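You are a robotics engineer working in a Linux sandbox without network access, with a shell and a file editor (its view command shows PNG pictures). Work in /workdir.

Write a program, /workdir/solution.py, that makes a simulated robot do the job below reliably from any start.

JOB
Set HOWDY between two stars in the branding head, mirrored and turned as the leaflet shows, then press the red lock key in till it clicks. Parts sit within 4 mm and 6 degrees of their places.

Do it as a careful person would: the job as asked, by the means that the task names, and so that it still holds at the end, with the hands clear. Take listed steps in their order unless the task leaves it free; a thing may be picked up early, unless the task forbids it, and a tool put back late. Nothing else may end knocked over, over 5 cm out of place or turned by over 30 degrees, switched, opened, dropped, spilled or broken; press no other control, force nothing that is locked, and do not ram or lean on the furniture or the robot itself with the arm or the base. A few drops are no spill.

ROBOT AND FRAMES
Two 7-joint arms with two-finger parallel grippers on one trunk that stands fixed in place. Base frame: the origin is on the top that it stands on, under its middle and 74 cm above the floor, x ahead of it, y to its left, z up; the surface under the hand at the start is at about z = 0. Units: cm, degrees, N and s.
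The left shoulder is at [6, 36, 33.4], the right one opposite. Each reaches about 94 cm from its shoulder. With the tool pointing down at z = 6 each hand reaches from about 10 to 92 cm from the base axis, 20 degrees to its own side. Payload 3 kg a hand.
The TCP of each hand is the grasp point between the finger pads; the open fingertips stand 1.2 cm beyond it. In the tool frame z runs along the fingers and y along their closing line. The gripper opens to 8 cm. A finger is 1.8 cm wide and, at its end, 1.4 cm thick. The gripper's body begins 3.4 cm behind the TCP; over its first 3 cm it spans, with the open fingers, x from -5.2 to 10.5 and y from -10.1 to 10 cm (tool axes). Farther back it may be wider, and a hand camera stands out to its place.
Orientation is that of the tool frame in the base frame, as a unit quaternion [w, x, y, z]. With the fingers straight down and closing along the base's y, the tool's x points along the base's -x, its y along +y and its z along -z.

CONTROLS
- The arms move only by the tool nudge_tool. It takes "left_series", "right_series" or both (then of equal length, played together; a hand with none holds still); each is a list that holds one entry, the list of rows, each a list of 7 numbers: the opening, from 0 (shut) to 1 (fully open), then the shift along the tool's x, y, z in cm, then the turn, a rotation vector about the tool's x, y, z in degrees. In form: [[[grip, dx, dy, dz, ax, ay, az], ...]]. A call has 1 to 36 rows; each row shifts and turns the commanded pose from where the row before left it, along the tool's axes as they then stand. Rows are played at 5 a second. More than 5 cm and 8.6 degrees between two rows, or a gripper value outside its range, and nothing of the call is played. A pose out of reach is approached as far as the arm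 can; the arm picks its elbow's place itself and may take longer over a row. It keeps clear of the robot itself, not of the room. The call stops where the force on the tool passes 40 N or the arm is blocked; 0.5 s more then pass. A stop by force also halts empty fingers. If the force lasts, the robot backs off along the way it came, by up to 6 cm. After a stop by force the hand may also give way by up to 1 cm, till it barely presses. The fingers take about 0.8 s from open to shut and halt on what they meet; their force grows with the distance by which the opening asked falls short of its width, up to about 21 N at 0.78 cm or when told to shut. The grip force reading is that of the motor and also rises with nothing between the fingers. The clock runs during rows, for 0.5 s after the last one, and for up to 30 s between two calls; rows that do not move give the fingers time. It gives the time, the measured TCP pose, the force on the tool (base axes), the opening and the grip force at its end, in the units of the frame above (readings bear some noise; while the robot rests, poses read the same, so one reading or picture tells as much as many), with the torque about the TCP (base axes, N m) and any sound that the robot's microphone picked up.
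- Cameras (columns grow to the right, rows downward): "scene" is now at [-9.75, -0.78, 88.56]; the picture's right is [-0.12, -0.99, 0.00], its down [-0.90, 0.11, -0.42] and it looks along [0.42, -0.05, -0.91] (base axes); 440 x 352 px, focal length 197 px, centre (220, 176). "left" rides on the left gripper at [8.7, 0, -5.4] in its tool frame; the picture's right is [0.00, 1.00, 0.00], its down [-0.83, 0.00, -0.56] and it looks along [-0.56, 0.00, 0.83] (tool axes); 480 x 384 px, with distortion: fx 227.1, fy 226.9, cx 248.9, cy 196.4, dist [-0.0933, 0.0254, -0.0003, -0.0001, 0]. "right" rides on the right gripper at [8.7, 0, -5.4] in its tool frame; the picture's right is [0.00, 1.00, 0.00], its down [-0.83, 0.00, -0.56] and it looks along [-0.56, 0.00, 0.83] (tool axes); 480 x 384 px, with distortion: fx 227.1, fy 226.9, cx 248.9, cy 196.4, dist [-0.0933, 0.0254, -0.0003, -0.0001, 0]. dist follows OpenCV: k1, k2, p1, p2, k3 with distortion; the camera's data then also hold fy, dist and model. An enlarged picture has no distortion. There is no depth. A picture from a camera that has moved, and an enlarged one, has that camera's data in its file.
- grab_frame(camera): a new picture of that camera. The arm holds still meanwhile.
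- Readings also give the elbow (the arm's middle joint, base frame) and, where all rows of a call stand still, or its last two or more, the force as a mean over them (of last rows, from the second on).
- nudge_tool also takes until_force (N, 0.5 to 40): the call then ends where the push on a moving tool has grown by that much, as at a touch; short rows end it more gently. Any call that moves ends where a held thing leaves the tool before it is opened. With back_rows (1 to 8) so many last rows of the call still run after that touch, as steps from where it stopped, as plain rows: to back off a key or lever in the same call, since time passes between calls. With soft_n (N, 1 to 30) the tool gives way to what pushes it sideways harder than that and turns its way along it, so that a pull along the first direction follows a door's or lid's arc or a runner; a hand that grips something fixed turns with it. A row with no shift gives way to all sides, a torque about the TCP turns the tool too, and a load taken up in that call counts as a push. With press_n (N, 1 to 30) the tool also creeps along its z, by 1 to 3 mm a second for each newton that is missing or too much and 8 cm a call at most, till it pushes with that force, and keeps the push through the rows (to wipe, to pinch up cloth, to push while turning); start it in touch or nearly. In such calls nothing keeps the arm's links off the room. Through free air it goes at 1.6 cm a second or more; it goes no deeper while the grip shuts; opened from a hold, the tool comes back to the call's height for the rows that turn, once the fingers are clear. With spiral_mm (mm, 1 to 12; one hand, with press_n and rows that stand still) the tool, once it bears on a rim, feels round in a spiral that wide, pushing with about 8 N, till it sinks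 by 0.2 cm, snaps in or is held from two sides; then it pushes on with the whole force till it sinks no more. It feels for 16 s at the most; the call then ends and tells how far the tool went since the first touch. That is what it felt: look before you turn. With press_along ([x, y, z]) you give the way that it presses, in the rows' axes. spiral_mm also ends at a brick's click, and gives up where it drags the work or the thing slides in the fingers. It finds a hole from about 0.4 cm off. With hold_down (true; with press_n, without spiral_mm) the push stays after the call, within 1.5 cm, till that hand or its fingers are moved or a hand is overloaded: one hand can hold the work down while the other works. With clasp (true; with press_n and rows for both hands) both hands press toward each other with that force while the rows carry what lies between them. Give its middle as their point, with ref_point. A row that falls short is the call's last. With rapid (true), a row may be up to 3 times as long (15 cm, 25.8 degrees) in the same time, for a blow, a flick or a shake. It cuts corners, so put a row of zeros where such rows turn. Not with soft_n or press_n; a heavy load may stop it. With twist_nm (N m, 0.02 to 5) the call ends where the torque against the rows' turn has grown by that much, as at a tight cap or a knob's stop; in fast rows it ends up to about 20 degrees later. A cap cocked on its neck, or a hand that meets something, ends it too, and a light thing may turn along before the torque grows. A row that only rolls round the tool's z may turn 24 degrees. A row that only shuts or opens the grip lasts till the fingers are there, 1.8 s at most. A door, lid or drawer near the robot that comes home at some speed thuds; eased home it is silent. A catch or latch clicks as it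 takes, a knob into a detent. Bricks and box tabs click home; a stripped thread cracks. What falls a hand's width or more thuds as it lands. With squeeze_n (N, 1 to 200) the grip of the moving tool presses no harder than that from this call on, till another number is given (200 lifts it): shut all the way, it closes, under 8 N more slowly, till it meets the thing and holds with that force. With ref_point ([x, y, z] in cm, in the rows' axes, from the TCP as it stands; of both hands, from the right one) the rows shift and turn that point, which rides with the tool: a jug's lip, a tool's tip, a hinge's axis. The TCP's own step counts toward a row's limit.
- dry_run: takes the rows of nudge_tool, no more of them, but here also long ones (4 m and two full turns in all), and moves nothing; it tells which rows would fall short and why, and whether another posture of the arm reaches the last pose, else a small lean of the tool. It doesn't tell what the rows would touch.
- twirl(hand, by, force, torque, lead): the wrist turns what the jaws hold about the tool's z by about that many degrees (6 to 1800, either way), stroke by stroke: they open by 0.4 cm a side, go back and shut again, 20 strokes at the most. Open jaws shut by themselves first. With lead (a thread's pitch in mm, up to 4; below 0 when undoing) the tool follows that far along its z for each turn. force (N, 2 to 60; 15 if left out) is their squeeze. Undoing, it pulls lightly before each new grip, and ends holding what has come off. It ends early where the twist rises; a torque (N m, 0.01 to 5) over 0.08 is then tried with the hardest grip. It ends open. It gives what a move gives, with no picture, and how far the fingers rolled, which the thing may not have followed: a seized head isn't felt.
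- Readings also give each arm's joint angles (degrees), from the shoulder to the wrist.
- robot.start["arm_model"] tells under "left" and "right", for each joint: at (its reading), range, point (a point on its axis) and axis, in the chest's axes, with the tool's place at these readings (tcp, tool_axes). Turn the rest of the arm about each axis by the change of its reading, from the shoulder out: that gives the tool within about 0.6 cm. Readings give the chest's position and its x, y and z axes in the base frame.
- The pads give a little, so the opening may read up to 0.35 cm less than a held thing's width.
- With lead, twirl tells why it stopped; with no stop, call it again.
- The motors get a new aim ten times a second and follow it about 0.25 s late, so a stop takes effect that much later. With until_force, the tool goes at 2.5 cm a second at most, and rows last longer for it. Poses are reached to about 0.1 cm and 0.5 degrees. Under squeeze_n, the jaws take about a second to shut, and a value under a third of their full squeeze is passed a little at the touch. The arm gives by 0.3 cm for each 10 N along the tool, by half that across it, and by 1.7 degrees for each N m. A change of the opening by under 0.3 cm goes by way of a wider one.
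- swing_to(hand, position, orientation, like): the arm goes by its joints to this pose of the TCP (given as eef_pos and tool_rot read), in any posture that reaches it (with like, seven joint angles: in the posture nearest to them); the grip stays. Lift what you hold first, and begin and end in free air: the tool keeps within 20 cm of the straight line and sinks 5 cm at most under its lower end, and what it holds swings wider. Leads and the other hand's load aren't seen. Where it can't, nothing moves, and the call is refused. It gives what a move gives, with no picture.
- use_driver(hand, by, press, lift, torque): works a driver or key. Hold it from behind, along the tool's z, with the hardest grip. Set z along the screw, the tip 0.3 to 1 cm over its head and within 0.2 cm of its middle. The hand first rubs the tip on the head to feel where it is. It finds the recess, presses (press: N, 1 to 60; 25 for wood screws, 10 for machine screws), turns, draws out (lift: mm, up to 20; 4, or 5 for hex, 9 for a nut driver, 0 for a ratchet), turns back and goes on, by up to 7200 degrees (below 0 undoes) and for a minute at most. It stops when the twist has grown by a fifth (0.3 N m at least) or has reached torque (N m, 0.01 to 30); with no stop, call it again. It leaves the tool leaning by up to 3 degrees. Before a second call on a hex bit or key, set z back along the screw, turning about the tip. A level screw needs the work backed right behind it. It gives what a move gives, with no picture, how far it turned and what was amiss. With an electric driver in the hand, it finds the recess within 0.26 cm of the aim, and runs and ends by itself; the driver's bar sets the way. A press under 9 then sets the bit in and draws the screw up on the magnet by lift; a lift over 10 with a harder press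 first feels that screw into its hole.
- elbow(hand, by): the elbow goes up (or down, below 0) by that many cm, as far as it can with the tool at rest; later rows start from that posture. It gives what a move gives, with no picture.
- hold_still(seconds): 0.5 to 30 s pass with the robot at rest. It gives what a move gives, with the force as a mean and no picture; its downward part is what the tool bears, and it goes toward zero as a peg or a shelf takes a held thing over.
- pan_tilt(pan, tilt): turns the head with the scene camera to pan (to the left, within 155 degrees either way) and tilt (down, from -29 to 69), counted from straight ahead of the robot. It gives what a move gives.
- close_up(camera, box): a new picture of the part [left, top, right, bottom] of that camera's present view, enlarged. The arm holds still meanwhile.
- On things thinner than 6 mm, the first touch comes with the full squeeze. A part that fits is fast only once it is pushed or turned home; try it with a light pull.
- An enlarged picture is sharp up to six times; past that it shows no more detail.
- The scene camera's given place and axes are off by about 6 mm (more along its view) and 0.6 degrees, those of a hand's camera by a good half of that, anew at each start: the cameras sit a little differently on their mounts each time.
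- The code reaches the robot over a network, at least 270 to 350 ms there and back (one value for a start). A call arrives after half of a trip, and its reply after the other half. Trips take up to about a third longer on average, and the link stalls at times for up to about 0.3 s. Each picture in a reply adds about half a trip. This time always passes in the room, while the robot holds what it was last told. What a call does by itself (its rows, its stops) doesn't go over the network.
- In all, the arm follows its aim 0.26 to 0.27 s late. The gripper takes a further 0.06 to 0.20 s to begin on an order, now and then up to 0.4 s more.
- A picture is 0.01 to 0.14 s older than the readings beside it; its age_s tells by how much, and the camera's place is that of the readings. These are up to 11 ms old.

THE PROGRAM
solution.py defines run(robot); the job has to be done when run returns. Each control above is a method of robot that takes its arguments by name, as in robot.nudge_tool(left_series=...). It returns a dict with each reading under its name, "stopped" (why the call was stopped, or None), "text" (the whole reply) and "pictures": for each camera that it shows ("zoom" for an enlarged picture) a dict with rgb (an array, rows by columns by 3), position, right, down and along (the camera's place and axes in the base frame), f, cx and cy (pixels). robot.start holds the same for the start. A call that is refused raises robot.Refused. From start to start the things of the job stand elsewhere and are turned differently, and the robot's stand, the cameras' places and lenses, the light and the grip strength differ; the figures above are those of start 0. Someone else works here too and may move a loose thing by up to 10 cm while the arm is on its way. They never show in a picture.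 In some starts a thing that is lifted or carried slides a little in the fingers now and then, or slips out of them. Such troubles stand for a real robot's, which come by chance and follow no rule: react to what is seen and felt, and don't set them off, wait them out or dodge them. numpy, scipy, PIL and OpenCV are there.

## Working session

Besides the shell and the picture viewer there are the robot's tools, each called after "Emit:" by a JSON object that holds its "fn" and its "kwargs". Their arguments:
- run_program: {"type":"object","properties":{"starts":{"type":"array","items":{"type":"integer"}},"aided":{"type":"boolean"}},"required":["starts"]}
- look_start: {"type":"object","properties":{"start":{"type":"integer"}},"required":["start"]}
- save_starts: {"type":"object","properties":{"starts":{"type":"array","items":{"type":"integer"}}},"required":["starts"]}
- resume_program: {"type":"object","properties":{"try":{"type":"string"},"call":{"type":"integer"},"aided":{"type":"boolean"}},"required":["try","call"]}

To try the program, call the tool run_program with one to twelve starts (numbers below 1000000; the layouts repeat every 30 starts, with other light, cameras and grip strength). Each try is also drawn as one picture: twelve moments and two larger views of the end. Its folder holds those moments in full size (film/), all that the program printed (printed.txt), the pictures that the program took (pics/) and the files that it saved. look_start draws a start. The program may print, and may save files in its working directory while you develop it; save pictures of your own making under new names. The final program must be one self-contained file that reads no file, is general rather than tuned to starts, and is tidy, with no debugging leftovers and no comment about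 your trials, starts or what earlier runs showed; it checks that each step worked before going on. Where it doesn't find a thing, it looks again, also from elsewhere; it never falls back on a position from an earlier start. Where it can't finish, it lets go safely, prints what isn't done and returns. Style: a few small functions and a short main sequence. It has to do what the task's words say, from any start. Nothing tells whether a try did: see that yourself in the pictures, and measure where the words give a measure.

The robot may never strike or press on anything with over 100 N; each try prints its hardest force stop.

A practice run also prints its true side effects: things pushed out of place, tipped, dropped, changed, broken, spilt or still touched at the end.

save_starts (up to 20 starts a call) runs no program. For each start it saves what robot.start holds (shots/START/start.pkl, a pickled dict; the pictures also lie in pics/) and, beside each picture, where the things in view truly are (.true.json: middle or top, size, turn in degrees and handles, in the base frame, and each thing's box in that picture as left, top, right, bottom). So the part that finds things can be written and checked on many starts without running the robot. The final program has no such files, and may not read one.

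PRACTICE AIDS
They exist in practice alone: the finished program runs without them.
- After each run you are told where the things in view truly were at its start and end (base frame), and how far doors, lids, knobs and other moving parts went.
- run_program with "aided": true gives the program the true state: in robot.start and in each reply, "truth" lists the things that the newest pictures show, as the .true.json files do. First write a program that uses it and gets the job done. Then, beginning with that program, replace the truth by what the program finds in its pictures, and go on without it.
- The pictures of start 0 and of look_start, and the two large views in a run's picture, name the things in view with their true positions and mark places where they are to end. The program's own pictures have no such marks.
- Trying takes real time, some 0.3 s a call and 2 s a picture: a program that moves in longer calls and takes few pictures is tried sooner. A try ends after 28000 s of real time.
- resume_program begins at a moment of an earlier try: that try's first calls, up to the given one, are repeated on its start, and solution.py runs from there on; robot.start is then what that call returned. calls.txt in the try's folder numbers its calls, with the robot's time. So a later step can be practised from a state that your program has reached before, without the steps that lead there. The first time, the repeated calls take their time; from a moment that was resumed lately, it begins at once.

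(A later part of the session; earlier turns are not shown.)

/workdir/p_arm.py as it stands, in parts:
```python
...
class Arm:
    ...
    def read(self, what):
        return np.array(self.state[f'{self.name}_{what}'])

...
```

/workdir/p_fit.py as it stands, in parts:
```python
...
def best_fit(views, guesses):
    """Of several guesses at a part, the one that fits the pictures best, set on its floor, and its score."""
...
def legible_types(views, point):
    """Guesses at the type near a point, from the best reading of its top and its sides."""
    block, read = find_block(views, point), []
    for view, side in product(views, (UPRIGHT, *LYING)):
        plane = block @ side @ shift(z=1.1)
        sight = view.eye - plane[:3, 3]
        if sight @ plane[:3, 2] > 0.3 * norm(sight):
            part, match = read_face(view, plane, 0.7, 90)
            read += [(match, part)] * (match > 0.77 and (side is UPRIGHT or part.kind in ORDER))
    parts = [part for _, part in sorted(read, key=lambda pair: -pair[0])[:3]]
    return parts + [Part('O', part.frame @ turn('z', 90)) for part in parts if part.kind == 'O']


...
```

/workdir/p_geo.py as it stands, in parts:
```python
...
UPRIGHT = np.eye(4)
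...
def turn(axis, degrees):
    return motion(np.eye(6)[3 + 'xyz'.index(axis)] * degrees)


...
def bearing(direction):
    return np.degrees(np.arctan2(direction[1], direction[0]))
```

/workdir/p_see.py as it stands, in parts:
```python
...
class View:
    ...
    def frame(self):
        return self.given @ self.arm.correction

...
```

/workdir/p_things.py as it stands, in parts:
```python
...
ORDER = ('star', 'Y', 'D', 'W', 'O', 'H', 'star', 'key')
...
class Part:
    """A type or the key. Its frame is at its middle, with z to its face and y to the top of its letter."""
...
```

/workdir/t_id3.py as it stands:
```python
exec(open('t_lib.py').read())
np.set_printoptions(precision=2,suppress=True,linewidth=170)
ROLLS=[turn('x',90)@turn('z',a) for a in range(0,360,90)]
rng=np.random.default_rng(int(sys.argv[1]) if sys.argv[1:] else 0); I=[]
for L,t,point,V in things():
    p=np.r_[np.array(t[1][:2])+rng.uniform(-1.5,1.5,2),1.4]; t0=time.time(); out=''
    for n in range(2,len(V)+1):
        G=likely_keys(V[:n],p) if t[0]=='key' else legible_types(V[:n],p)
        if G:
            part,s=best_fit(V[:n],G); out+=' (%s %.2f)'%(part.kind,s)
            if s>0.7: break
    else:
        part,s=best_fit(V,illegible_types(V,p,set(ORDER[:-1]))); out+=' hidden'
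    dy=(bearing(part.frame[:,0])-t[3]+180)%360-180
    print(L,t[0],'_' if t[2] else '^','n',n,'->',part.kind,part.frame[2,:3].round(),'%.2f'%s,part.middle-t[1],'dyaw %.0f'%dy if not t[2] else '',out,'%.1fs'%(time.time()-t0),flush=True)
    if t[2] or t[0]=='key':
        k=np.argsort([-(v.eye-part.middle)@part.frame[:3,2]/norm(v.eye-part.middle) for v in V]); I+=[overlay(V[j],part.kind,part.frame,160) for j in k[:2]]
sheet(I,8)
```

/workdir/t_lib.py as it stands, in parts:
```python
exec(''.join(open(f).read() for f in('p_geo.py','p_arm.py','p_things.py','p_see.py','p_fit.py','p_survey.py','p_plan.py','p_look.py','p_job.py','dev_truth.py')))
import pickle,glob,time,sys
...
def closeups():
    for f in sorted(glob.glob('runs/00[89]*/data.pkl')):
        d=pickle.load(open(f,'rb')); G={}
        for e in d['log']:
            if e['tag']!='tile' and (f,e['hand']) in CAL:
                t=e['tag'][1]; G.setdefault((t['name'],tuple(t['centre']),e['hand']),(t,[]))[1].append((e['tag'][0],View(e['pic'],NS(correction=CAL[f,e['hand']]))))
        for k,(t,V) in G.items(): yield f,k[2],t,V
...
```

View /workdir/pics/a.png

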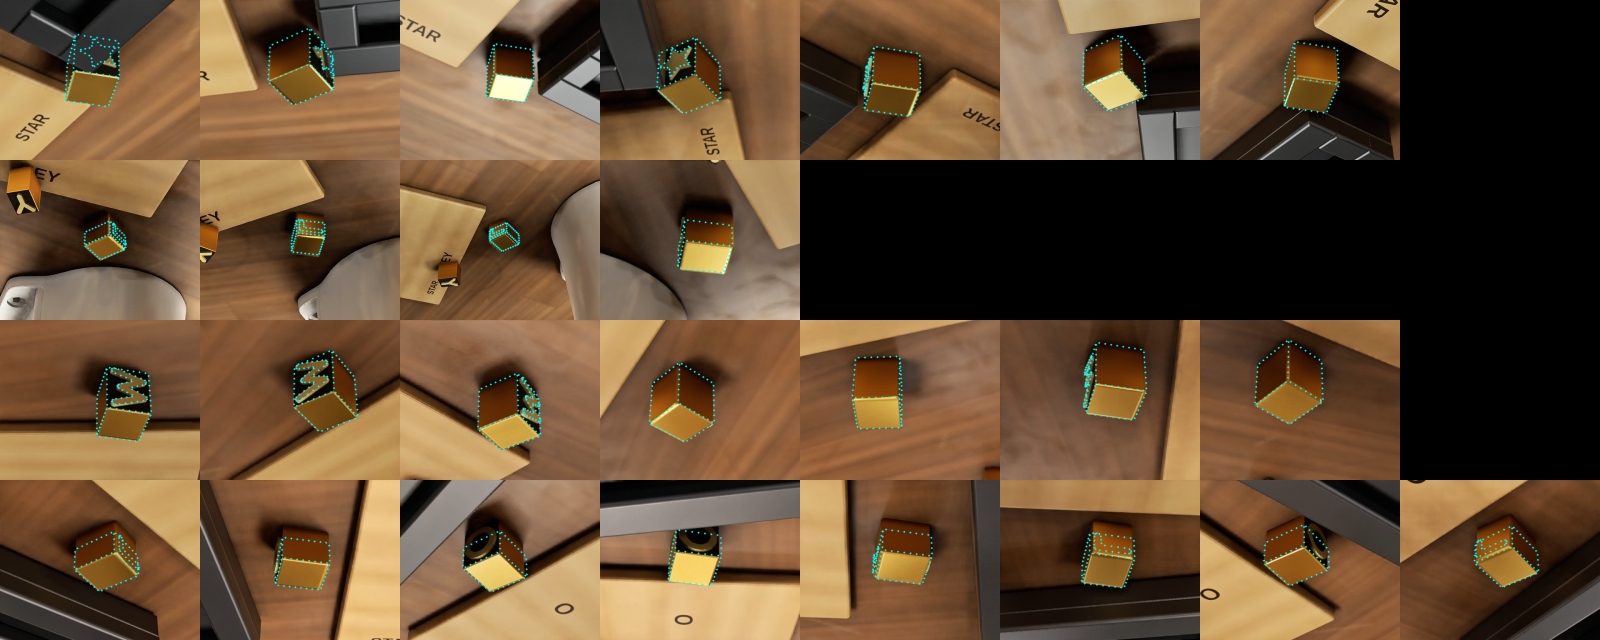

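```bash
cd /workdir && python3 - <<'E'
s=open('p_fit.py').read()
s=s.replace("""            read += [(match, part)] * (match > 0.77 and (side is UPRIGHT or part.kind in ORDER))
""","""            if match > 0.77 and (side is UPRIGHT or part.kind in ORDER):
                read.append((match, part))
""").replace("ROLLS","LYING")
open('p_fit.py','w').write(s)
E
OMP_NUM_THREADS=1 python3 t_id3.py
```

```text
1 O _ n 5 -> O [1. 0. 0.] 0.95 [-0.07  0.07 -0.05]   (O 0.95) 3.4s
1 key ^ n 2 -> key [0. 0. 1.] 0.76 [-0.03 -0.02 -0.  ] dyaw 1  (key 0.76) 2.8s
1 Y ^ n 2 -> Y [0. 0. 1.] 0.91 [-0.1   0.02 -0.05] dyaw -1  (Y 0.91) 0.8s
10 Y _ n 3 -> Y [ 0. -1. -0.] 0.90 [-0.13  0.03 -0.  ]   (Y 0.90) 1.3s
10 A ^ n 2 -> A [0. 0. 1.] 0.95 [-0.04 -0.03 -0.05] dyaw 0  (A 0.95) 0.8s
10 D ^ n 2 -> D [ 0. -0.  1.] 0.96 [-0.11 -0.04 -0.05] dyaw -0  (D 0.96) 0.8s
14 key _ n 2 -> key [-1.  0.  0.] 0.98 [-0.06  0.09  0.  ]   (key 0.98) 3.4s
14 D _ n 7 -> D [ 1. -0.  0.] 0.79 [-0.04  0.11  0.  ]   (D 0.79) 5.2s
14 star ^ n 2 -> star [-0.  0.  1.] 0.97 [-0.05  0.05 -0.05] dyaw -0  (star 0.97) 0.9s
14 E ^ n 2 -> E [0. 0. 1.] 0.92 [-0.06 -0.   -0.05] dyaw 0  (E 0.92) 1.0s
17 W _ n 5 -> W [-1. -0.  0.] 0.91 [-0.04 -0.12  0.  ]   (W 0.91) 3.3s
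17 star _ n 3 -> star [-1. -0.  0.] 0.96 [-0.04 -0.01 -0.02]   (star 0.96) 1.3s
17 E ^ n 2 -> E [0. 0. 1.] 0.90 [-0.09 -0.13 -0.05] dyaw 0  (E 0.90) 0.7s
17 key ^ n 2 -> key [0. 0. 1.] 0.98 [-0.07 -0.13  0.  ] dyaw -1  (key 0.98) 2.8s
22 W _ n 6 -> W [ 0. -1. -0.] 0.88 [-0.08  0.1   0.  ]   (W 0.88) 4.4s
22 star ^ n 2 -> star [-0. -0.  1.] 0.94 [-0.12  0.04 -0.05] dyaw -1  (star 0.94) 1.0s
22 star ^ n 2 -> star [-0. -0.  1.] 1.01 [-0.11  0.   -0.05] dyaw 0  (star 1.01) 1.0s
23 D _ n 6 -> D [-1. -0. -0.] 0.91 [-0.07 -0.09  0.  ]   (D 0.91) 3.6s
23 H _ n 7 -> H [ 1. -0.  0.] 0.82 [-0.02 -0.09 -0.02]   (H 0.82) 3.5s
23 E ^ n 2 -> E [-0.  0.  1.] 0.92 [-0.07 -0.17 -0.05] dyaw -0  (E 0.92) 0.6s
23 star ^ n 2 -> star [-0. -0.  1.] 1.00 [-0.01 -0.13 -0.05] dyaw -0  (star 1.00) 0.6s
24 W _ n 3 -> W [-0.  1.  0.] 0.96 [ 0.09 -0.1   0.  ]   (W 0.96) 1.3s
24 star ^ n 2 -> star [ 0. -0.  1.] 0.91 [ 0.1  -0.13 -0.05] dyaw -0  (star 0.91) 0.7s
24 star ^ n 2 -> star [0. 0. 1.] 1.02 [ 0.02 -0.1  -0.05] dyaw -0  (star 1.02) 0.7s
26 D _ n 2 -> D [-1. -0.  0.] 0.91 [0.05 0.05 0.  ]   (D 0.91) 0.6s
26 L ^ n 2 -> L [0. 0. 1.] 1.02 [-0.08 -0.03 -0.05] dyaw -0  (L 1.02) 0.6s
26 A ^ n 2 -> A [0. 0. 1.] 0.95 [-0.08 -0.01 -0.05] dyaw 1  (A 0.95) 0.6s
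28 star _ n 6 -> star [-1. -0.  0.] 0.77 [ 0.03  0.09 -0.02]   (star 0.77) 2.9s
28 star _ n 4 -> O [ 0. -1.  0.] 0.73 [-0.02  0.11 -0.1 ]   hidden 2.6s
28 H ^ n 2 -> H [ 0. -0.  1.] 0.90 [ 0.11  0.14 -0.05] dyaw -1  (H 0.90) 0.9s
28 D ^ n 2 -> D [-0.  0.  1.] 0.92 [ 0.08  0.14 -0.05] dyaw -0  (D 0.92) 0.8s
4 W _ n 4 -> W [0. 1. 0.] 0.92 [0.01 0.02 0.  ]   (W 0.92) 1.7s
4 star _ n 3 -> star [ 0. -1.  0.] 0.94 [0.07 0.02 0.  ]   (star 0.94) 1.0s
4 star ^ n 2 -> star [ 0. -0.  1.] 1.03 [ 0.01  0.11 -0.05] dyaw 0  (star 1.03) 0.6s
4 H ^ n 2 -> H [ 0. -0.  1.] 0.95 [ 0.02  0.04 -0.05] dyaw 0  (H 0.95) 0.7s
8 W _ n 2 -> W [-1. -0.  0.] 0.94 [0.08 0.12 0.  ]   (W 0.94) 0.8s
8 O _ n 8 -> O [0. 1. 0.] 0.92 [ 0.01  0.12 -0.  ]   hidden 9.4s
8 E ^ n 2 -> E [-0.  0.  1.] 0.90 [ 0.02  0.06 -0.05] dyaw 1  (E 0.90) 0.7s
8 star ^ n 2 -> star [ 0. -0.  1.] 0.90 [-0.01  0.03 -0.05] dyaw -0  (star 0.90) 0.7s
9 O _ n 4 -> O [-1. -0. -0.] 1.00 [-0.16  0.08 -0.05]   (O 1.00) 1.6s
9 E ^ n 2 -> E [0. 0. 1.] 0.92 [-0.07  0.01 -0.05] dyaw 0  (E 0.92) 0.7s
9 A ^ n 2 -> A [0. 0. 1.] 0.92 [-0.12 -0.03 -0.05] dyaw -0  (A 0.92) 0.7s
```

View /workdir/pics/a.png

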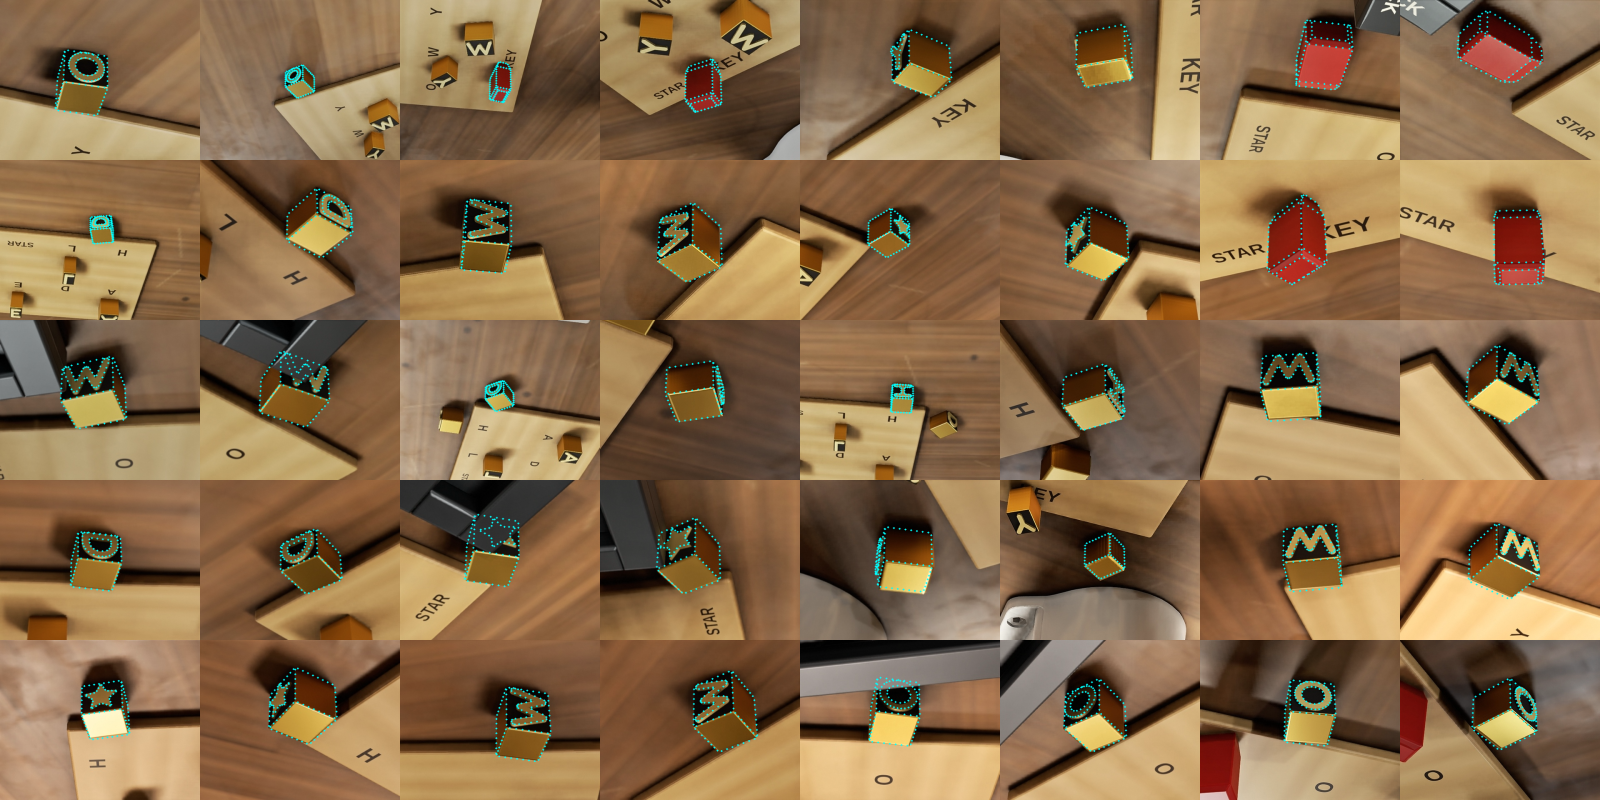

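```bash
cd /workdir && cat > t_o.py <<'E'
exec(open('t_lib.py').read())
np.set_printoptions(precision=2,suppress=True,linewidth=170)
for f,hand,t,V in closeups():
    if 'O' not in t['name'].split() and not t['name'].endswith(' O'): continue
    W=[v for tag,v in V]; p=np.array(t['centre'])
    G=legible_types(W,p)
    if not G or G[0].frame[2,2]<.5: print('skip',t['name']); continue
    r=[best_fit(W,[g]) for g in (G[0],Part('O',G[0].frame@turn('z',90)))]
    part,s=best_fit(W,G)
    print(f[5:20],hand,t['name'],[tag for tag,v in V],t['size'],['%.0f %.3f'%((bearing(q.frame[:,0])-t['yaw']+45)%180-45 if 'yaw' in t else bearing(q.frame[:,0]),s) for q,s in r+[(part,s)]],t.get('turn'))
E
OMP_NUM_THREADS=1 python3 t_o.py; grep -h -B3 'grip' runs/01[78]*/log.txt | grep -E 'PLAN|grip' | head -60
```

```text
  248 PLAN star left cost 2.1 last True [32.56  6.85  2.75] lean -0 grip [ 0.   -0.    1.33] [ 45.  28.  33. 120. -25.  38. -36.]
  281      grip 1.93
  318 PLAN Y left cost 1.4 last True [32.56  5.05  2.75] lean -0 grip [ 0.4  -0.    1.33] [ 71.   2.   0. 156.   0.  22. -22.]
  337      grip 1.94
  870 PLAN D right cost 1.3 last False [ 45.   -46.75   0.8 ] lean -0 grip [-0.98 -0.    0.  ] [  42.   35.   31.  111.  -27.   42. -105.]
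  895      grip 1.95
  931 PLAN D right cost 4.1 last False [ 35.   -42.75   1.25] lean -32 grip [-1.27 -0.    0.65] [  -6.    5.   -4.  151.  140.    9. -149.]
  953      grip 1.93
  192 PLAN star right cost 1.7 last True [32.67 16.96  2.75] lean -0 grip [ 0.   -0.    1.33] [  24.    2.   -0.  155.    0.   22. -112.]
  234      grip 1.96
  379 PLAN star right cost 1.7 last True [32.59 17.01  2.75] lean -0 grip [ 0.   -0.    1.33] [  24.    3.   -0.  155.    0.   22. -113.]
  419      grip 1.98
  453 PLAN Y right cost 1.8 last True [32.43 15.22  2.75] lean -0 grip [0.4  0.   1.33] [  32.   17.   37.  138.  -21.   30. -159.]
  474      grip 1.95
  510 PLAN D right cost 1.1 last True [32.3  13.7   2.75] lean -0 grip [ 0.4  -0.    1.33] [59. 53.  0. 70.  0. 57. 97.]
  530      grip 1.96
  681 PLAN D right cost 2.1 last True [32.31 13.69  2.75] lean -0 grip [ 0.4  -0.    1.33] [59. 53.  0. 70.  0. 57. 97.]
  715      grip 1.96
  894 PLAN W left cost 2.9 last True [32.12 11.73  2.75] lean 12 grip [0.26 0.   1.49] [ 40.  25.  35. 121. -28.  51. -16.]
  918      grip 1.95
  958 PLAN O left cost 2.4 last True [31.93  9.59  2.75] lean -0 grip [-0.4  -0.    1.33] [55. 66. -0. 46.  0. 68. 16.]
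  980      grip 1.96
 1023 PLAN H left cost 1.7 last True [31.77  7.77  2.75] lean 12 grip [-0.66  0.    1.49] [ 73.   1.  -5. 154.  -8.  36. -18.]
 1043      grip 1.94
 1077 PLAN star right cost 2.9 last False [ 32.   -35.     1.15] lean 44 grip [-0.   -0.85  1.16] [57. 62. 20. 61. 28. 68. 69.]
 1119      grip 2.14
 1164 PLAN star left cost 1.6 last True [31.6   5.83  2.75] lean -0 grip [0.4  0.   1.33] [  51.   56.   28.   71.  -26.   60. -188.]
 1188      grip 1.92
 1226 PLAN key left cost 1.6 last True [31.44  3.94  3.3 ] lean -0 grip [-0.4   0.    1.43] [  16.   20.   49.  135.  -27.   34. -193.]
 1248      grip 1.97
 1289      grip 0.0
  173 PLAN star left cost 2.1 last False [48.   57.25  1.15] lean -12 grip [ 0.26 -0.    1.04] [ 17.   4.  -9. 156.  38.  13. -76.]
  197      grip 1.93
  220 PLAN star left cost 3.0 last True [31.26 21.71  2.75] lean 25 grip [ 0.52 -0.    1.6 ] [-33.  20.   3. 124.   6.  61.  11.]
  241      grip 1.92
  273 PLAN Y left cost 0.7 last False [ 44.   -23.75   1.15] lean -0 grip [-0.    0.    0.88] [ 66.  19.  -0. 129.   0.  32.  56.]
  297      grip 1.4
  318 PLAN Y right cost 2.9 last True [31.28 19.91  2.75] lean -0 grip [0.4  0.   1.33] [ 19.   2.   0. 156.   0.  22. -71.]
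  355      grip 1.92
  410 PLAN D left cost 6.0 last False [48.   57.25  1.15] lean 44 grip [ 0.32 -0.79  1.16] [-24.  -6.   1. 166.   2.  64.   1.]
  445      grip 1.53
  471 PLAN D left cost 3.3 last True [31.3  18.39  2.75] lean 12 grip [ 0.66 -0.    1.49] [-43.  11.  13. 141.  18.  31.  64.]
  490      grip 1.92
  532 PLAN W right cost 2.9 last True [31.32 16.39  2.75] lean 12 grip [-0.26  0.    1.49] [ 31.  33.  43. 118. -16.  43.  78.]
  568      grip 1.93
  608 PLAN O right cost 1.9 last True [31.34 14.24  2.75] lean -12 grip [ 0.66 -0.    1.49] [  31.   25.   39.  125.  -23.   50. -174.]
  624      grip 1.94
  663 PLAN H right cost 1.5 last True [31.36 12.41  2.75] lean -0 grip [-0.4  -0.    1.33] [ 39.  30.  33. 118. -26.  39.  60.]
  682      grip 1.92
  806 PLAN H right cost 1.0 last True [31.43 12.33  2.75] lean -0 grip [-0.4   0.    1.33] [ 62.  17.   0. 130.  -0.  33. -30.]
  828      grip 1.94
  870 PLAN star left cost 5.7 last False [18.   10.25  1.15] lean 44 grip [0.85 0.   1.16] [-132.  -54.   91.  168.   47.   85.  -42.]
  906      grip 1.94
  939 PLAN star left cost 2.9 last True [31.46 10.38  2.75] lean 25 grip [ 0.52 -0.    1.6 ] [ 75.  -5.  -6. 161. -12.  49. -11.]
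  960      grip 1.92
 1137 PLAN H right cost 1.7 last True [31.42 12.31  2.75] lean -0 grip [ 0.4  -0.    1.33] [  18.   23.   43.  129.  -26.   37. -192.]
 1156      grip 1.96
 1197 PLAN star right cost 3.0 last True [31.45 10.36  2.75] lean -25 grip [-0.12  0.    1.6 ] [  37.   28.   42.  121.  -25.   66. -174.]
 1212      grip 1.96
 1388 PLAN star right cost 2.9 last True [31.45 10.36  2.75] lean -25 grip [-0.12 -0.    1.6 ] [  37.   28.   42.  121.  -25.   66. -175.]
```

```bash
cd /workdir && python3 - <<'E'
exec(open('t_lib.py').read())
for i,(f,hand,t,V) in enumerate(closeups()):
    if i<12: print(f,hand,t,[tag for tag,v in V])
E
grep -h -A12 'PLAN O' runs/01[78]*/log.txt | grep -E 'grip [0-9]'; ls runs
```

```text
runs/008_start14/data.pkl left {'name': 'branding head', 'centre': [40.1, 0.5, 1.4], 'size': [18.0, 20.8, 2.7], 'yaw': -90.0, 'tilt': 0, 'foot_top_z': [0.0, 2.7]} ['lock', 'head', 'lock', 'lock', 'head', 'lock', 'lock', 'lock', 'lock']
runs/008_start14/data.pkl left {'name': 'star type', 'centre': [47.2, 26.1, 1.2], 'size': [2.2, 2.0, 2.3], 'yaw': 108.0, 'tilt': 0, 'foot_top_z': [0.0, 2.3]} ['top', 'obl']
runs/008_start14/data.pkl left {'name': 'lock key', 'centre': [29.6, -12.3, 0.7], 'size': [1.4, 2.0, 3.4], 'yaw': -38.0, 'tilt': 90, 'foot_top_z': [0.0, 1.4]} ['top', 'obl', 'obl', 'obl', 'obl']
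runs/008_start14/data.pkl left {'name': 'letter a type', 'centre': [37.6, 25.7, 2.0], 'size': [2.0, 2.0, 2.3], 'yaw': -90.0, 'tilt': 0, 'foot_top_z': [0.8, 3.1]} ['top', 'obl']
runs/008_start14/data.pkl left {'name': 'letter y type', 'centre': [19.0, -1.8, 1.2], 'size': [1.4, 2.0, 2.3], 'yaw': -94.0, 'tilt': 0, 'foot_top_z': [0.0, 2.3]} ['top', 'obl']
runs/008_start14/data.pkl left {'name': 'star type', 'centre': [18.8, -20.3, 1.2], 'size': [2.2, 2.0, 2.3], 'yaw': -130.0, 'tilt': 0, 'foot_top_z': [0.0, 2.3]} ['top']
runs/008_start14/data.pkl right {'name': 'branding head', 'centre': [40.1, 0.5, 1.4], 'size': [18.0, 20.8, 2.7], 'yaw': -90.0, 'tilt': 0, 'foot_top_z': [0.0, 2.7]} ['lock', 'head', 'lock', 'lock', 'head', 'lock', 'lock', 'lock', 'lock']
runs/008_start14/data.pkl right {'name': 'letter w type', 'centre': [41.8, -11.8, 1.2], 'size': [2.4, 2.0, 2.3], 'yaw': -121.0, 'tilt': 0, 'foot_top_z': [0.0, 2.3]} ['top', 'obl']
runs/008_start14/data.pkl right {'name': 'letter o type', 'centre': [49.8, -20.0, 1.2], 'size': [1.9, 2.0, 2.3], 'yaw': 173.0, 'tilt': 0, 'foot_top_z': [0.0, 2.3]} ['top', 'obl']
runs/008_start14/data.pkl right {'name': 'letter d type', 'centre': [24.7, 23.0, 0.8], 'size': [1.6, 2.0, 2.3], 'yaw': 35.0, 'tilt': 90, 'foot_top_z': [0.0, 1.6]} ['top']
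runs/008_start14/data.pkl right {'name': 'letter h type', 'centre': [13.5, 5.9, 1.2], 'size': [1.8, 2.0, 2.3], 'yaw': -51.0, 'tilt': 0, 'foot_top_z': [0.0, 2.3]} ['top', 'obl']
runs/009_start32/data.pkl left {'name': 'branding head', 'centre': [33.8, -8.6, 1.4], 'size': [18.0, 20.8, 2.7], 'yaw': 2.0, 'tilt': 0, 'foot_top_z': [0.0, 2.7]} ['lock', 'head', 'lock', 'lock', 'head', 'lock', 'lock', 'lock', 'lock']
  980      grip 1.96
  624      grip 1.94
  769      grip 1.92
002_start1
004_start0
005_start0
006_start1
006_start8
007_start0
008_start14
009_start32
009_start33
009_start34
009_start35
009_start37
009_start45
009_start47
009_start52
009_start54
009_start56
010_start60
010_start61
010_start66
010_start68
010_start69
010_start70
010_start71
010_start72
010_start73
010_start76
011_start78
011_start79
011_start80
011_start81
011_start83
011_start85
011_start87
011_start88
011_start89
012_start0
013_start0
014_start0
015_start0
016_start0
017_start104
017_start117
017_start118
017_start123
017_start135
017_start136
018_start135
019_start0
019_start1
019_start2
019_start5
020_start13
021_start1
021_start10
021_start14
021_start17
021_start22
021_start23
021_start24
021_start26
021_start28
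021_start4
021_start8
021_start9
```

```bash
cd /workdir && sed -i "s/if 'O' not in.*continue/if t['name']!='letter o type' or t['tilt']: continue/" t_o.py && OMP_NUM_THREADS=1 python3 t_o.py
```

```text
008_start14/dat right letter o type ['top', 'obl'] [1.9, 2.0, 2.3] ['1 1.063', '91 0.950', '1 1.063'] None
009_start32/dat right letter o type ['top', 'obl'] [1.9, 2.0, 2.3] ['91 0.944', '1 1.087', '1 1.087'] None
009_start33/dat right letter o type ['top', 'obl'] [1.9, 2.0, 2.3] ['-1 1.071', '89 0.969', '-1 1.070'] None
009_start34/dat right letter o type ['top', 'obl'] [1.9, 2.0, 2.3] ['-0 1.061', '89 0.939', '-0 1.061'] None
009_start35/dat right letter o type ['top', 'obl'] [1.9, 2.0, 2.3] ['-0 1.065', '90 0.936', '0 1.065'] None
009_start37/dat right letter o type ['top', 'obl'] [1.9, 2.0, 2.3] ['-0 1.066', '89 0.906', '-0 1.066'] None
009_start45/dat left letter o type ['top', 'obl'] [1.9, 2.0, 2.3] ['0 1.063', '91 0.955', '0 1.064'] None
009_start47/dat left letter o type ['top', 'obl'] [1.9, 2.0, 2.3] ['-1 1.110', '89 0.976', '-1 1.110'] None
009_start52/dat right letter o type ['top', 'obl'] [1.9, 2.0, 2.3] ['-1 1.099', '89 0.983', '-1 1.103'] None
009_start54/dat right letter o type ['top', 'obl'] [1.9, 2.0, 2.3] ['-1 0.922', '89 0.829', '-1 0.922'] None
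009_start56/dat left letter o type ['top', 'obl'] [1.9, 2.0, 2.3] ['0 1.105', '90 0.969', '0 1.105'] None
```

```bash
cd /workdir && for d in runs/016* runs/017* runs/018*; do echo $d; grep -E -A2 "step 0.06" $d/log.txt | grep -E 'step 0.06|is_seated' | sed -e "s/{'until_force': 2.5} step 0.06//" -e 's/move//' | cut -c1-110 | paste - - | sed 's/  */ /g' | cut -c1-170; done
```

```text
runs/016_start0
 224 left left [-0.01 0.48 0.02] F [-0.1 -0.9 0.1] stopped in row 6 (left hand): the force 	 228 is_seated star s 1.07 [-0.15 0.07 0.35] [0. 0. 0.4] #13
 383 left left [-0.01 0.61 -0.03] F [-0.3 -0.8 -0.4] stopped in row 4 (left hand): the force 	 387 is_seated Y s 0.97 [-0.07 0.03 0.25] [0. 0. 0.3] #25
 434 left left [0. 0.69 0. ] F [-0.5 -1.8 -0.5] stopped in row 3 (left hand): the force 	 438 is_seated D s 1.07 [-0.06 0.02 0.23] [0. 0. 0.9] #32
 481 left left [0.04 0.44 0.02] F [ 0.6 -1.2 -0.4] stopped in row 7 (left hand): the force 	 485 is_seated W s 0.99 [-0.06 -0. 0.11] [0. 0. 0.] #39
 539 left left [-0.01 0.54 -0.07] F [ 0.5 -0.9 0. ] stopped in row 8 (left hand): the force 	 543 is_seated O s 1.07 [0.05 0.05 0.28] [0. 0. 0.5] #46
 608 right left [0.03 0.21 0.09] F [-0.6 -0.2 -0.3] stopped in row 12 (right hand): the forc 	 612 is_seated H s 1.13 [-0.08 0.01 0.16] [0. 0. 0.2] #53
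 857 right left [ 0.02 0.28 -0.01] F [ 0.1 -0.7 -0.3] stopped in row 11 (right hand): the forc 	 861 is_seated star s 1.10 [ 0.25 -0.01 0.09] [0. 0. 0.3] #76
runs/017_start104
 305 left left [-0.01 0.8 0.02] F [-0.1 -1.2 -1.2] stopped in row 8 (left hand): the force 	 309 is_seated s 1.15 [-0.02 0.06 0.07] [ 0. 0. -0.2] #28
 359 left left [-0.01 0.65 -0.06] F [ 0.6 -1.1 -0.3] stopped in row 9 (left hand): the force 	 363 is_seated s 1.12 [-0.04 0.02 0.01] [ 0. 0. -0.2] #35
runs/017_start117
 440 right left [0.07 0.78 0.14] F [-1. 0.1 0.3] stopped in row 4 (right hand): the force 	 444 is_seated s 1.05 [ 0.19 0.02 -0.38] [ 0. 0. -1.8] #26
 500 right left [-0.03 0.28 -0.08] F [-1.1 -0.5 -0.5] stopped in row 17 (right hand): the forc 	 503 is_seated s 1.18 [ 0.04 -0. 0.07] [0. 0. 0.2] #33
 746 right left [ 0.1 0.52 -0.05] F [ 0.2 -0.2 -0.2] stopped in row 10 (right hand): the forc 	 750 is_seated s 1.14 [ 0.35 -0.05 -0.09] [0. 0. 0.3] #53
 946 left left [0.07 0.9 0.02] F [-2.9 0.1 -2.5] stopped in row 6 (left hand): the force 	 950 is_seated s 1.20 [0.2 0.04 0.2 ] [ 0. 0. -0.1] #70
 1010 left left [ 0.08 0.79 -0.02] F [-0.6 0.5 0. ] stopped in row 6 (left hand): the force 	 1014 is_seated s 1.20 [-0.16 -0.06 0.18] [0. 0. 0.1] #77
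 1064 left left [ 0.06 0.67 -0.05] F [ 0.3 -0.9 -0.3] stopped in row 8 (left hand): the force 	 1068 is_seated s 1.19 [ 0. -0.04 0.05] [0. 0. 0.2] #84
 1216 left left [0.05 0.64 0.01] F [ 0.1 -0.7 -0.5] stopped in row 9 (left hand): the force 	 1220 is_seated s 1.17 [-0.02 0. 0.09] [0. 0. 0.] #94
runs/017_start118
runs/017_start123
 263 left left [-0.02 0.72 0.07] F [-0.5 0.3 0.2] stopped in row 8 (left hand): the force 	 267 is_seated s 1.21 [0.14 0.06 0.19] [ 0. 0. -0.1] #14
 381 right left [-0. 0.59 -0.09] F [ 0. -0.6 -0.6] stopped in row 10 (right hand): the forc 	 385 is_seated s 1.16 [-0.01 0.04 0. ] [0. 0. 0.2] #24
 519 left left [-0. 0.68 -0.08] F [-1.1 -0.8 -0.5] stopped in row 8 (left hand): the force 	 523 is_seated s 1.20 [-0.03 -0.02 0.12] [0. 0. 0.2] #34
 594 right left [-0.03 0.33 0.04] F [ 0. -0.1 -0.1] stopped in row 13 (right hand): the forc 	 598 is_seated s 1.19 [ 0.1 -0. 0.11] [0. 0. 0.] #41
 653 right left [ 0.02 0.24 -0.01] F [ 0.3 -0.7 -0.2] stopped in row 17 (right hand): the forc 	 657 is_seated s 1.18 [ 0.14 -0.01 0.1 ] [0. 0. 0.2] #48
 710 right left [-0.04 0.62 0.04] F [-2.2 -0.3 0.5] stopped in row 8 (right hand): the force 	 714 is_seated s 1.10 [-0.39 0.01 -0.24] [0. 0. 0.6] #55
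 847 right left [-0.03 0.95 -0.04] F [-0.1 -0.5 -1.6] stopped in row 3 (right hand): the force 	 851 is_seated s 0.60 [ 0.11 0.01 -0.09] [0. 0. 0.6] #70
 1186 right left [0.06 0.1 0.1 ] F [ 0.4 -0.9 0.7] stopped in row 18 (right hand): the forc 	 1190 is_seated s 1.18 [ 0.09 -0.05 0.13] [ 0. 0. -0.2] #102
 1617 right left [-0.01 0.89 0.04] F [ 0. 0. -0.5] stopped in row 8 (right hand): the force 	 1621 is_seated s 1.14 [0.04 0.08 0.15] [ 0. 0. -0.1] #155
runs/017_start135
 438 right left [0.03 0.24 0.01] F [-0.2 -0.5 -0.1] stopped in row 17 (right hand): the forc 	 442 is_seated s 1.16 [ 0.16 -0.07 0.05] [ 0. 0. -0.1] #27
 502 right left [-0.01 0.04 0.03] F [ 0.2 -0.7 0.3] stopped in row 18 (right hand): the forc 	 506 is_seated s 1.17 [ 0.11 -0.04 0.05] [0. 0. 0.6] #34
 671 left left [0.06 0.64 0.02] F [-1.1 -0.2 -0.2] stopped in row 9 (left hand): the force 	 675 is_seated s 1.12 [-0.02 0. 0.04] [ 0. 0. -0.5] #47
 743 right left [0.04 0.62 0.06] F [-0.1 0.1 -0.8] stopped in row 10 (right hand): the forc 	 747 is_seated s 1.10 [0.02 0. 0.01] [ 0. 0. -0.2] #54
 793 right left [ 0.04 0.16 -0.04] F [ 0.2 -1.3 0.2] stopped in row 17 (right hand): the forc 	 797 is_seated s 1.16 [ 0.12 -0.04 0.13] [0. 0. 0.2] #61
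 843 right left [-0.02 0.05 0.01] F [ 0.2 -0.7 0.4] stopped in row 18 (right hand): the forc 	 847 is_seated s 1.13 [-0.13 0.04 0.16] [ 0. 0. -0.3] #68
runs/017_start136
 247 right left [0.02 0.41 0.09] F [-0.6 -0.2 -0.8] stopped in row 12 (right hand): the forc 	 251 is_seated s 1.17 [0.19 0.01 0.02] [ 0. 0. -0.2] #15
 306 right left [-0. 0.14 0.06] F [ 0.1 -0.7 0.7] stopped in row 18 (right hand): the forc 	 309 is_seated s 1.18 [ 0.06 -0.03 0.06] [0. 0. 0.1] #22
runs/018_start135grep: runs/018_start135/log.txt: No such file or directory
```

```bash
cd /workdir && for d in runs/017_start1{17,23,35,36}; do echo $d; grep -E 'in_hand|seen_from|head_in|SETB|PLAN' $d/log.txt | cut -c1-75 | awk '/PLAN/{printf "\n%s %s: ",$3,$4; next} /in_hand/{ $1=""; $2=""; $3=""; sub(/#.*/,""); printf "%s |",$0} /SETB/{printf " %s", $0}' | sed 's/  */ /g' | cut -c1-200; done
```

```text
runs/017_start117

star right: 240 SETBACK the star slipped out of the fingers
star right: 1.00 [-0.16 0.01 0.11] [0. 0.8 0. ] | 1.04 [ 0.05 0.01 -0.07] [ 0. 0.3 -0. ] |
Y right: 0.99 [-0.1 0.02 -0.21] [ 0. -1.8 -0. ] | 0.90 [-0.17 -0.02 -0.08] [ 0. -1.1 0. ] |
D right: 537 SETBACK the D slipped out of the fingers
D right: 0.95 [-0.13 0.03 -0.09] [0. 0.1 0. ] | 0.89 [-0.1 -0.03 -0. ] [0. 0.2 0. ] | 750 SETBACK the D does not sit in its slot
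W left: 0.96 [ 0.07 0.12 -0.13] [-0. -5.5 0. ] | 0.92 [ 0.05 -0.03 -0.18] [ 0. 2.7 -0. ] |
O left: 0.93 [-0.1 -0.11 -0.04] [-0. 0.4 -0. ] | 0.96 [0.12 0.03 0.1 ] [-0. 3. 0.] |
H left: 0.94 [-0.14 -0.08 -0.11] [ 0. 1.7 -0. ] | 0.82 [ 0. -0.02 -0.01] [-0. -0.1 0. ] |
star right: 
star left: 0.99 [ 0.19 0.11 -0.01] [ 0. -0.1 -0. ] | 0.97 [ 0.04 0. -0.03] [ 0. -0.4 -0. ] |
key left: 0.96 [ 0.07 -0.11 0.06] [-0. -1.6 -0. ] | 0.84 [-0.19 0.03 -0.14] [ 0. -2.1 0. ] |
runs/017_start123

star left: 
star left: 1.03 [-0.03 -0.02 0.01] [-0. -1.3 0. ] | 0.99 [ 0.04 -0.03 0.04] [ 0. -0.2 0. ] |
Y left: 
Y right: 0.99 [0.07 0.05 0.13] [ 0. -3.4 -0. ] | 1.02 [ 0.08 -0.05 -0.02] [-0. 2.3 -0. ] |
D left: 
D left: 0.93 [-0.08 -0.01 -0.01] [-0. -2. 0.] | 0.83 [ 0.05 -0.03 -0.09] [-0. 0.9 -0. ] |
W right: 1.02 [-0.01 -0.04 0.03] [ 0. 0.8 -0. ] | 0.99 [-0.05 0.03 -0.01] [ 0. 0.4 -0. ] |
O right: 0.97 [-0.15 -0.03 -0.08] [ 0. 0.4 -0. ] | 0.95 [-0.05 -0.01 -0. ] [ 0. 0.6 -0. ] |
H right: 0.92 [ 0.14 0.03 -0.13] [ 0. 0.1 -0. ] | 0.91 [ 0.02 0. -0. ] [ 0. -0.4 -0. ] | 714 SETBACK the H does not sit in its slot
H right: 0.92 [ 0.19 0.02 -0.09] [ 0. -0.8 -0. ] | 0.91 [-0.03 0.02 0.08] [-0. -0. -0.] |
star left: 
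star left: 1.02 [-0.01 -0.04 -0.01] [-0. -1.4 -0. ] | 1.01 [0.03 0.02 0.03] [0. 0.7 0. ] | 1.00 [ 0.01 0.02 -0.02] [ 0. -0.2 0. ] | 1.01 [-0.03 -0.04 0.02] [0. 0.3 0. ] | 1.01 [ 0.01 0.02 -0.03] [-0. 
H right: 0.92 [-0.07 -0.01 -0.1 ] [0. 0.4 0. ] | 0.89 [-0.04 -0.01 0.06] [ 0. 0.6 -0. ] |
star right: 0.95 [ 0.22 -0.01 0.05] [-0. -0.8 -0. ] | 0.79 [ 0.02 0.01 -0.19] [ 0. 8.6 -0. ] | 0.99 [ 0.06 -0.02 -0.14] [ 0. 5.2 -0. ] | 0.97 [ 0.03 -0.01 -0.01] [0. 0.2 0. ] | 0.99 [-0.01 0.03 0.04] 
star right: 1.02 [ 0.13 -0.11 -0.25] [-0. 12.9 -0. ] | 1.06 [0.21 0.11 0.02] [-0. 0.2 0. ] | 0.99 [0.01 0.02 0.02] [ 0. 0.2 -0. ] | 1.04 [ 0.08 -0.01 0.02] [-0. -0.2 -0. ] | 0.99 [-0.05 -0.01 -0.01] [
star right: 1.01 [ 0.05 -0.05 0.05] [-0. -1.2 0. ] | 0.79 [ 0.12 0.04 -0.12] [0. 3.2 0. ] |
key right: 0.99 [ 0.01 -0.04 0.02] [-0. -1.8 -0. ] | 1.00 [ 0.04 -0. -0. ] [ 0. 0. -0.] |
runs/017_start135

star right: 233 SETBACK swing_to was refused: it found no way there; nothing moved
star right: 1.01 [-0.06 0.05 -0.07] [-0. 0.9 0. ] | 1.01 [-0.03 -0. 0.02] [-0. 0.1 -0. ] |
Y right: 1.00 [-0.24 0.01 -0.14] [ 0. -0.5 -0. ] | 0.92 [-0.1 0.02 -0.04] [ 0. -0.9 -0. ] |
D left: 
D left: 
D left: 0.85 [0.13 0.08 0.11] [-0. -1.8 0. ] | 0.81 [ 0.1 -0.01 -0.19] [ 0. 1.8 -0. ] |
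W right: 0.93 [ 0.08 -0.03 -0.07] [-0. -0. 0.] | 0.90 [0.04 0.01 0.04] [ 0. 0.2 -0. ] |
O right: 0.97 [-0.21 0.05 0. ] [-0. -0.7 -0. ] | 0.88 [-0.13 -0. -0.04] [ 0. -0.6 -0. ] |
H right: 0.97 [ 0.13 -0.07 -0.05] [-0. 0.8 0. ] | 0.99 [ 0.08 0.03 -0.04] [ 0. -0.5 -0. ] | 850 SETBACK swing_to was refused: it found no way there; nothing moved
star right: 1018 SETBACK swing_to was refused: it found no way there; nothing moved
star right: 1180 SETBACK swing_to was refused: it found no way there; nothing moved
star right: 1339 SETBACK swing_to was refused: it found no way there; nothing moved
star right: 1501 SETBACK swing_to was refused: it found no way there; nothing moved
star right: 1669 SETBACK swing_to was refused: it found no way there; nothing moved
star right: 1829 SETBACK swing_to was refused: it found no way there; nothing moved
star right: 1989 SETBACK swing_to was refused: it found no way there; nothing moved
star right: 2151 SETBACK swing_to was refused: it found no way there; nothing moved
star right: 2307 SETBACK swing_to was refused: it found no way there; nothing moved
star right: 2470 SETBACK swing_to was refused: it found no way there; nothing moved
runs/017_start136

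star right: 1.04 [-0.07 -0.01 0.08] [0. 0.7 0. ] | 1.05 [-0.04 -0.01 -0.02] [ 0. 0.2 -0. ] |
Y right: 0.97 [-0.2 -0.03 0.05] [ 0. -0.9 0. ] | 0.91 [-0.09 0. -0.12] [ 0. -0.9 -0. ] |
D right: 329 SETBACK the right hand stopped short
D right: 436 SETBACK the right hand stopped short
D right: 603 SETBACK the right hand stopped short
D right: 771 SETBACK the right hand stopped short
D right: 873 SETBACK the right hand stopped short
D right: 1040 SETBACK the right hand stopped short
D right: 1211 SETBACK the right hand stopped short
D right: 1376 SETBACK the right hand stopped short
D right: 1543 SETBACK the right hand stopped short
D right: 1650 SETBACK the right hand stopped short
D right: 1812 SETBACK the right hand stopped short
D right: 1915 SETBACK the right hand stopped short
```

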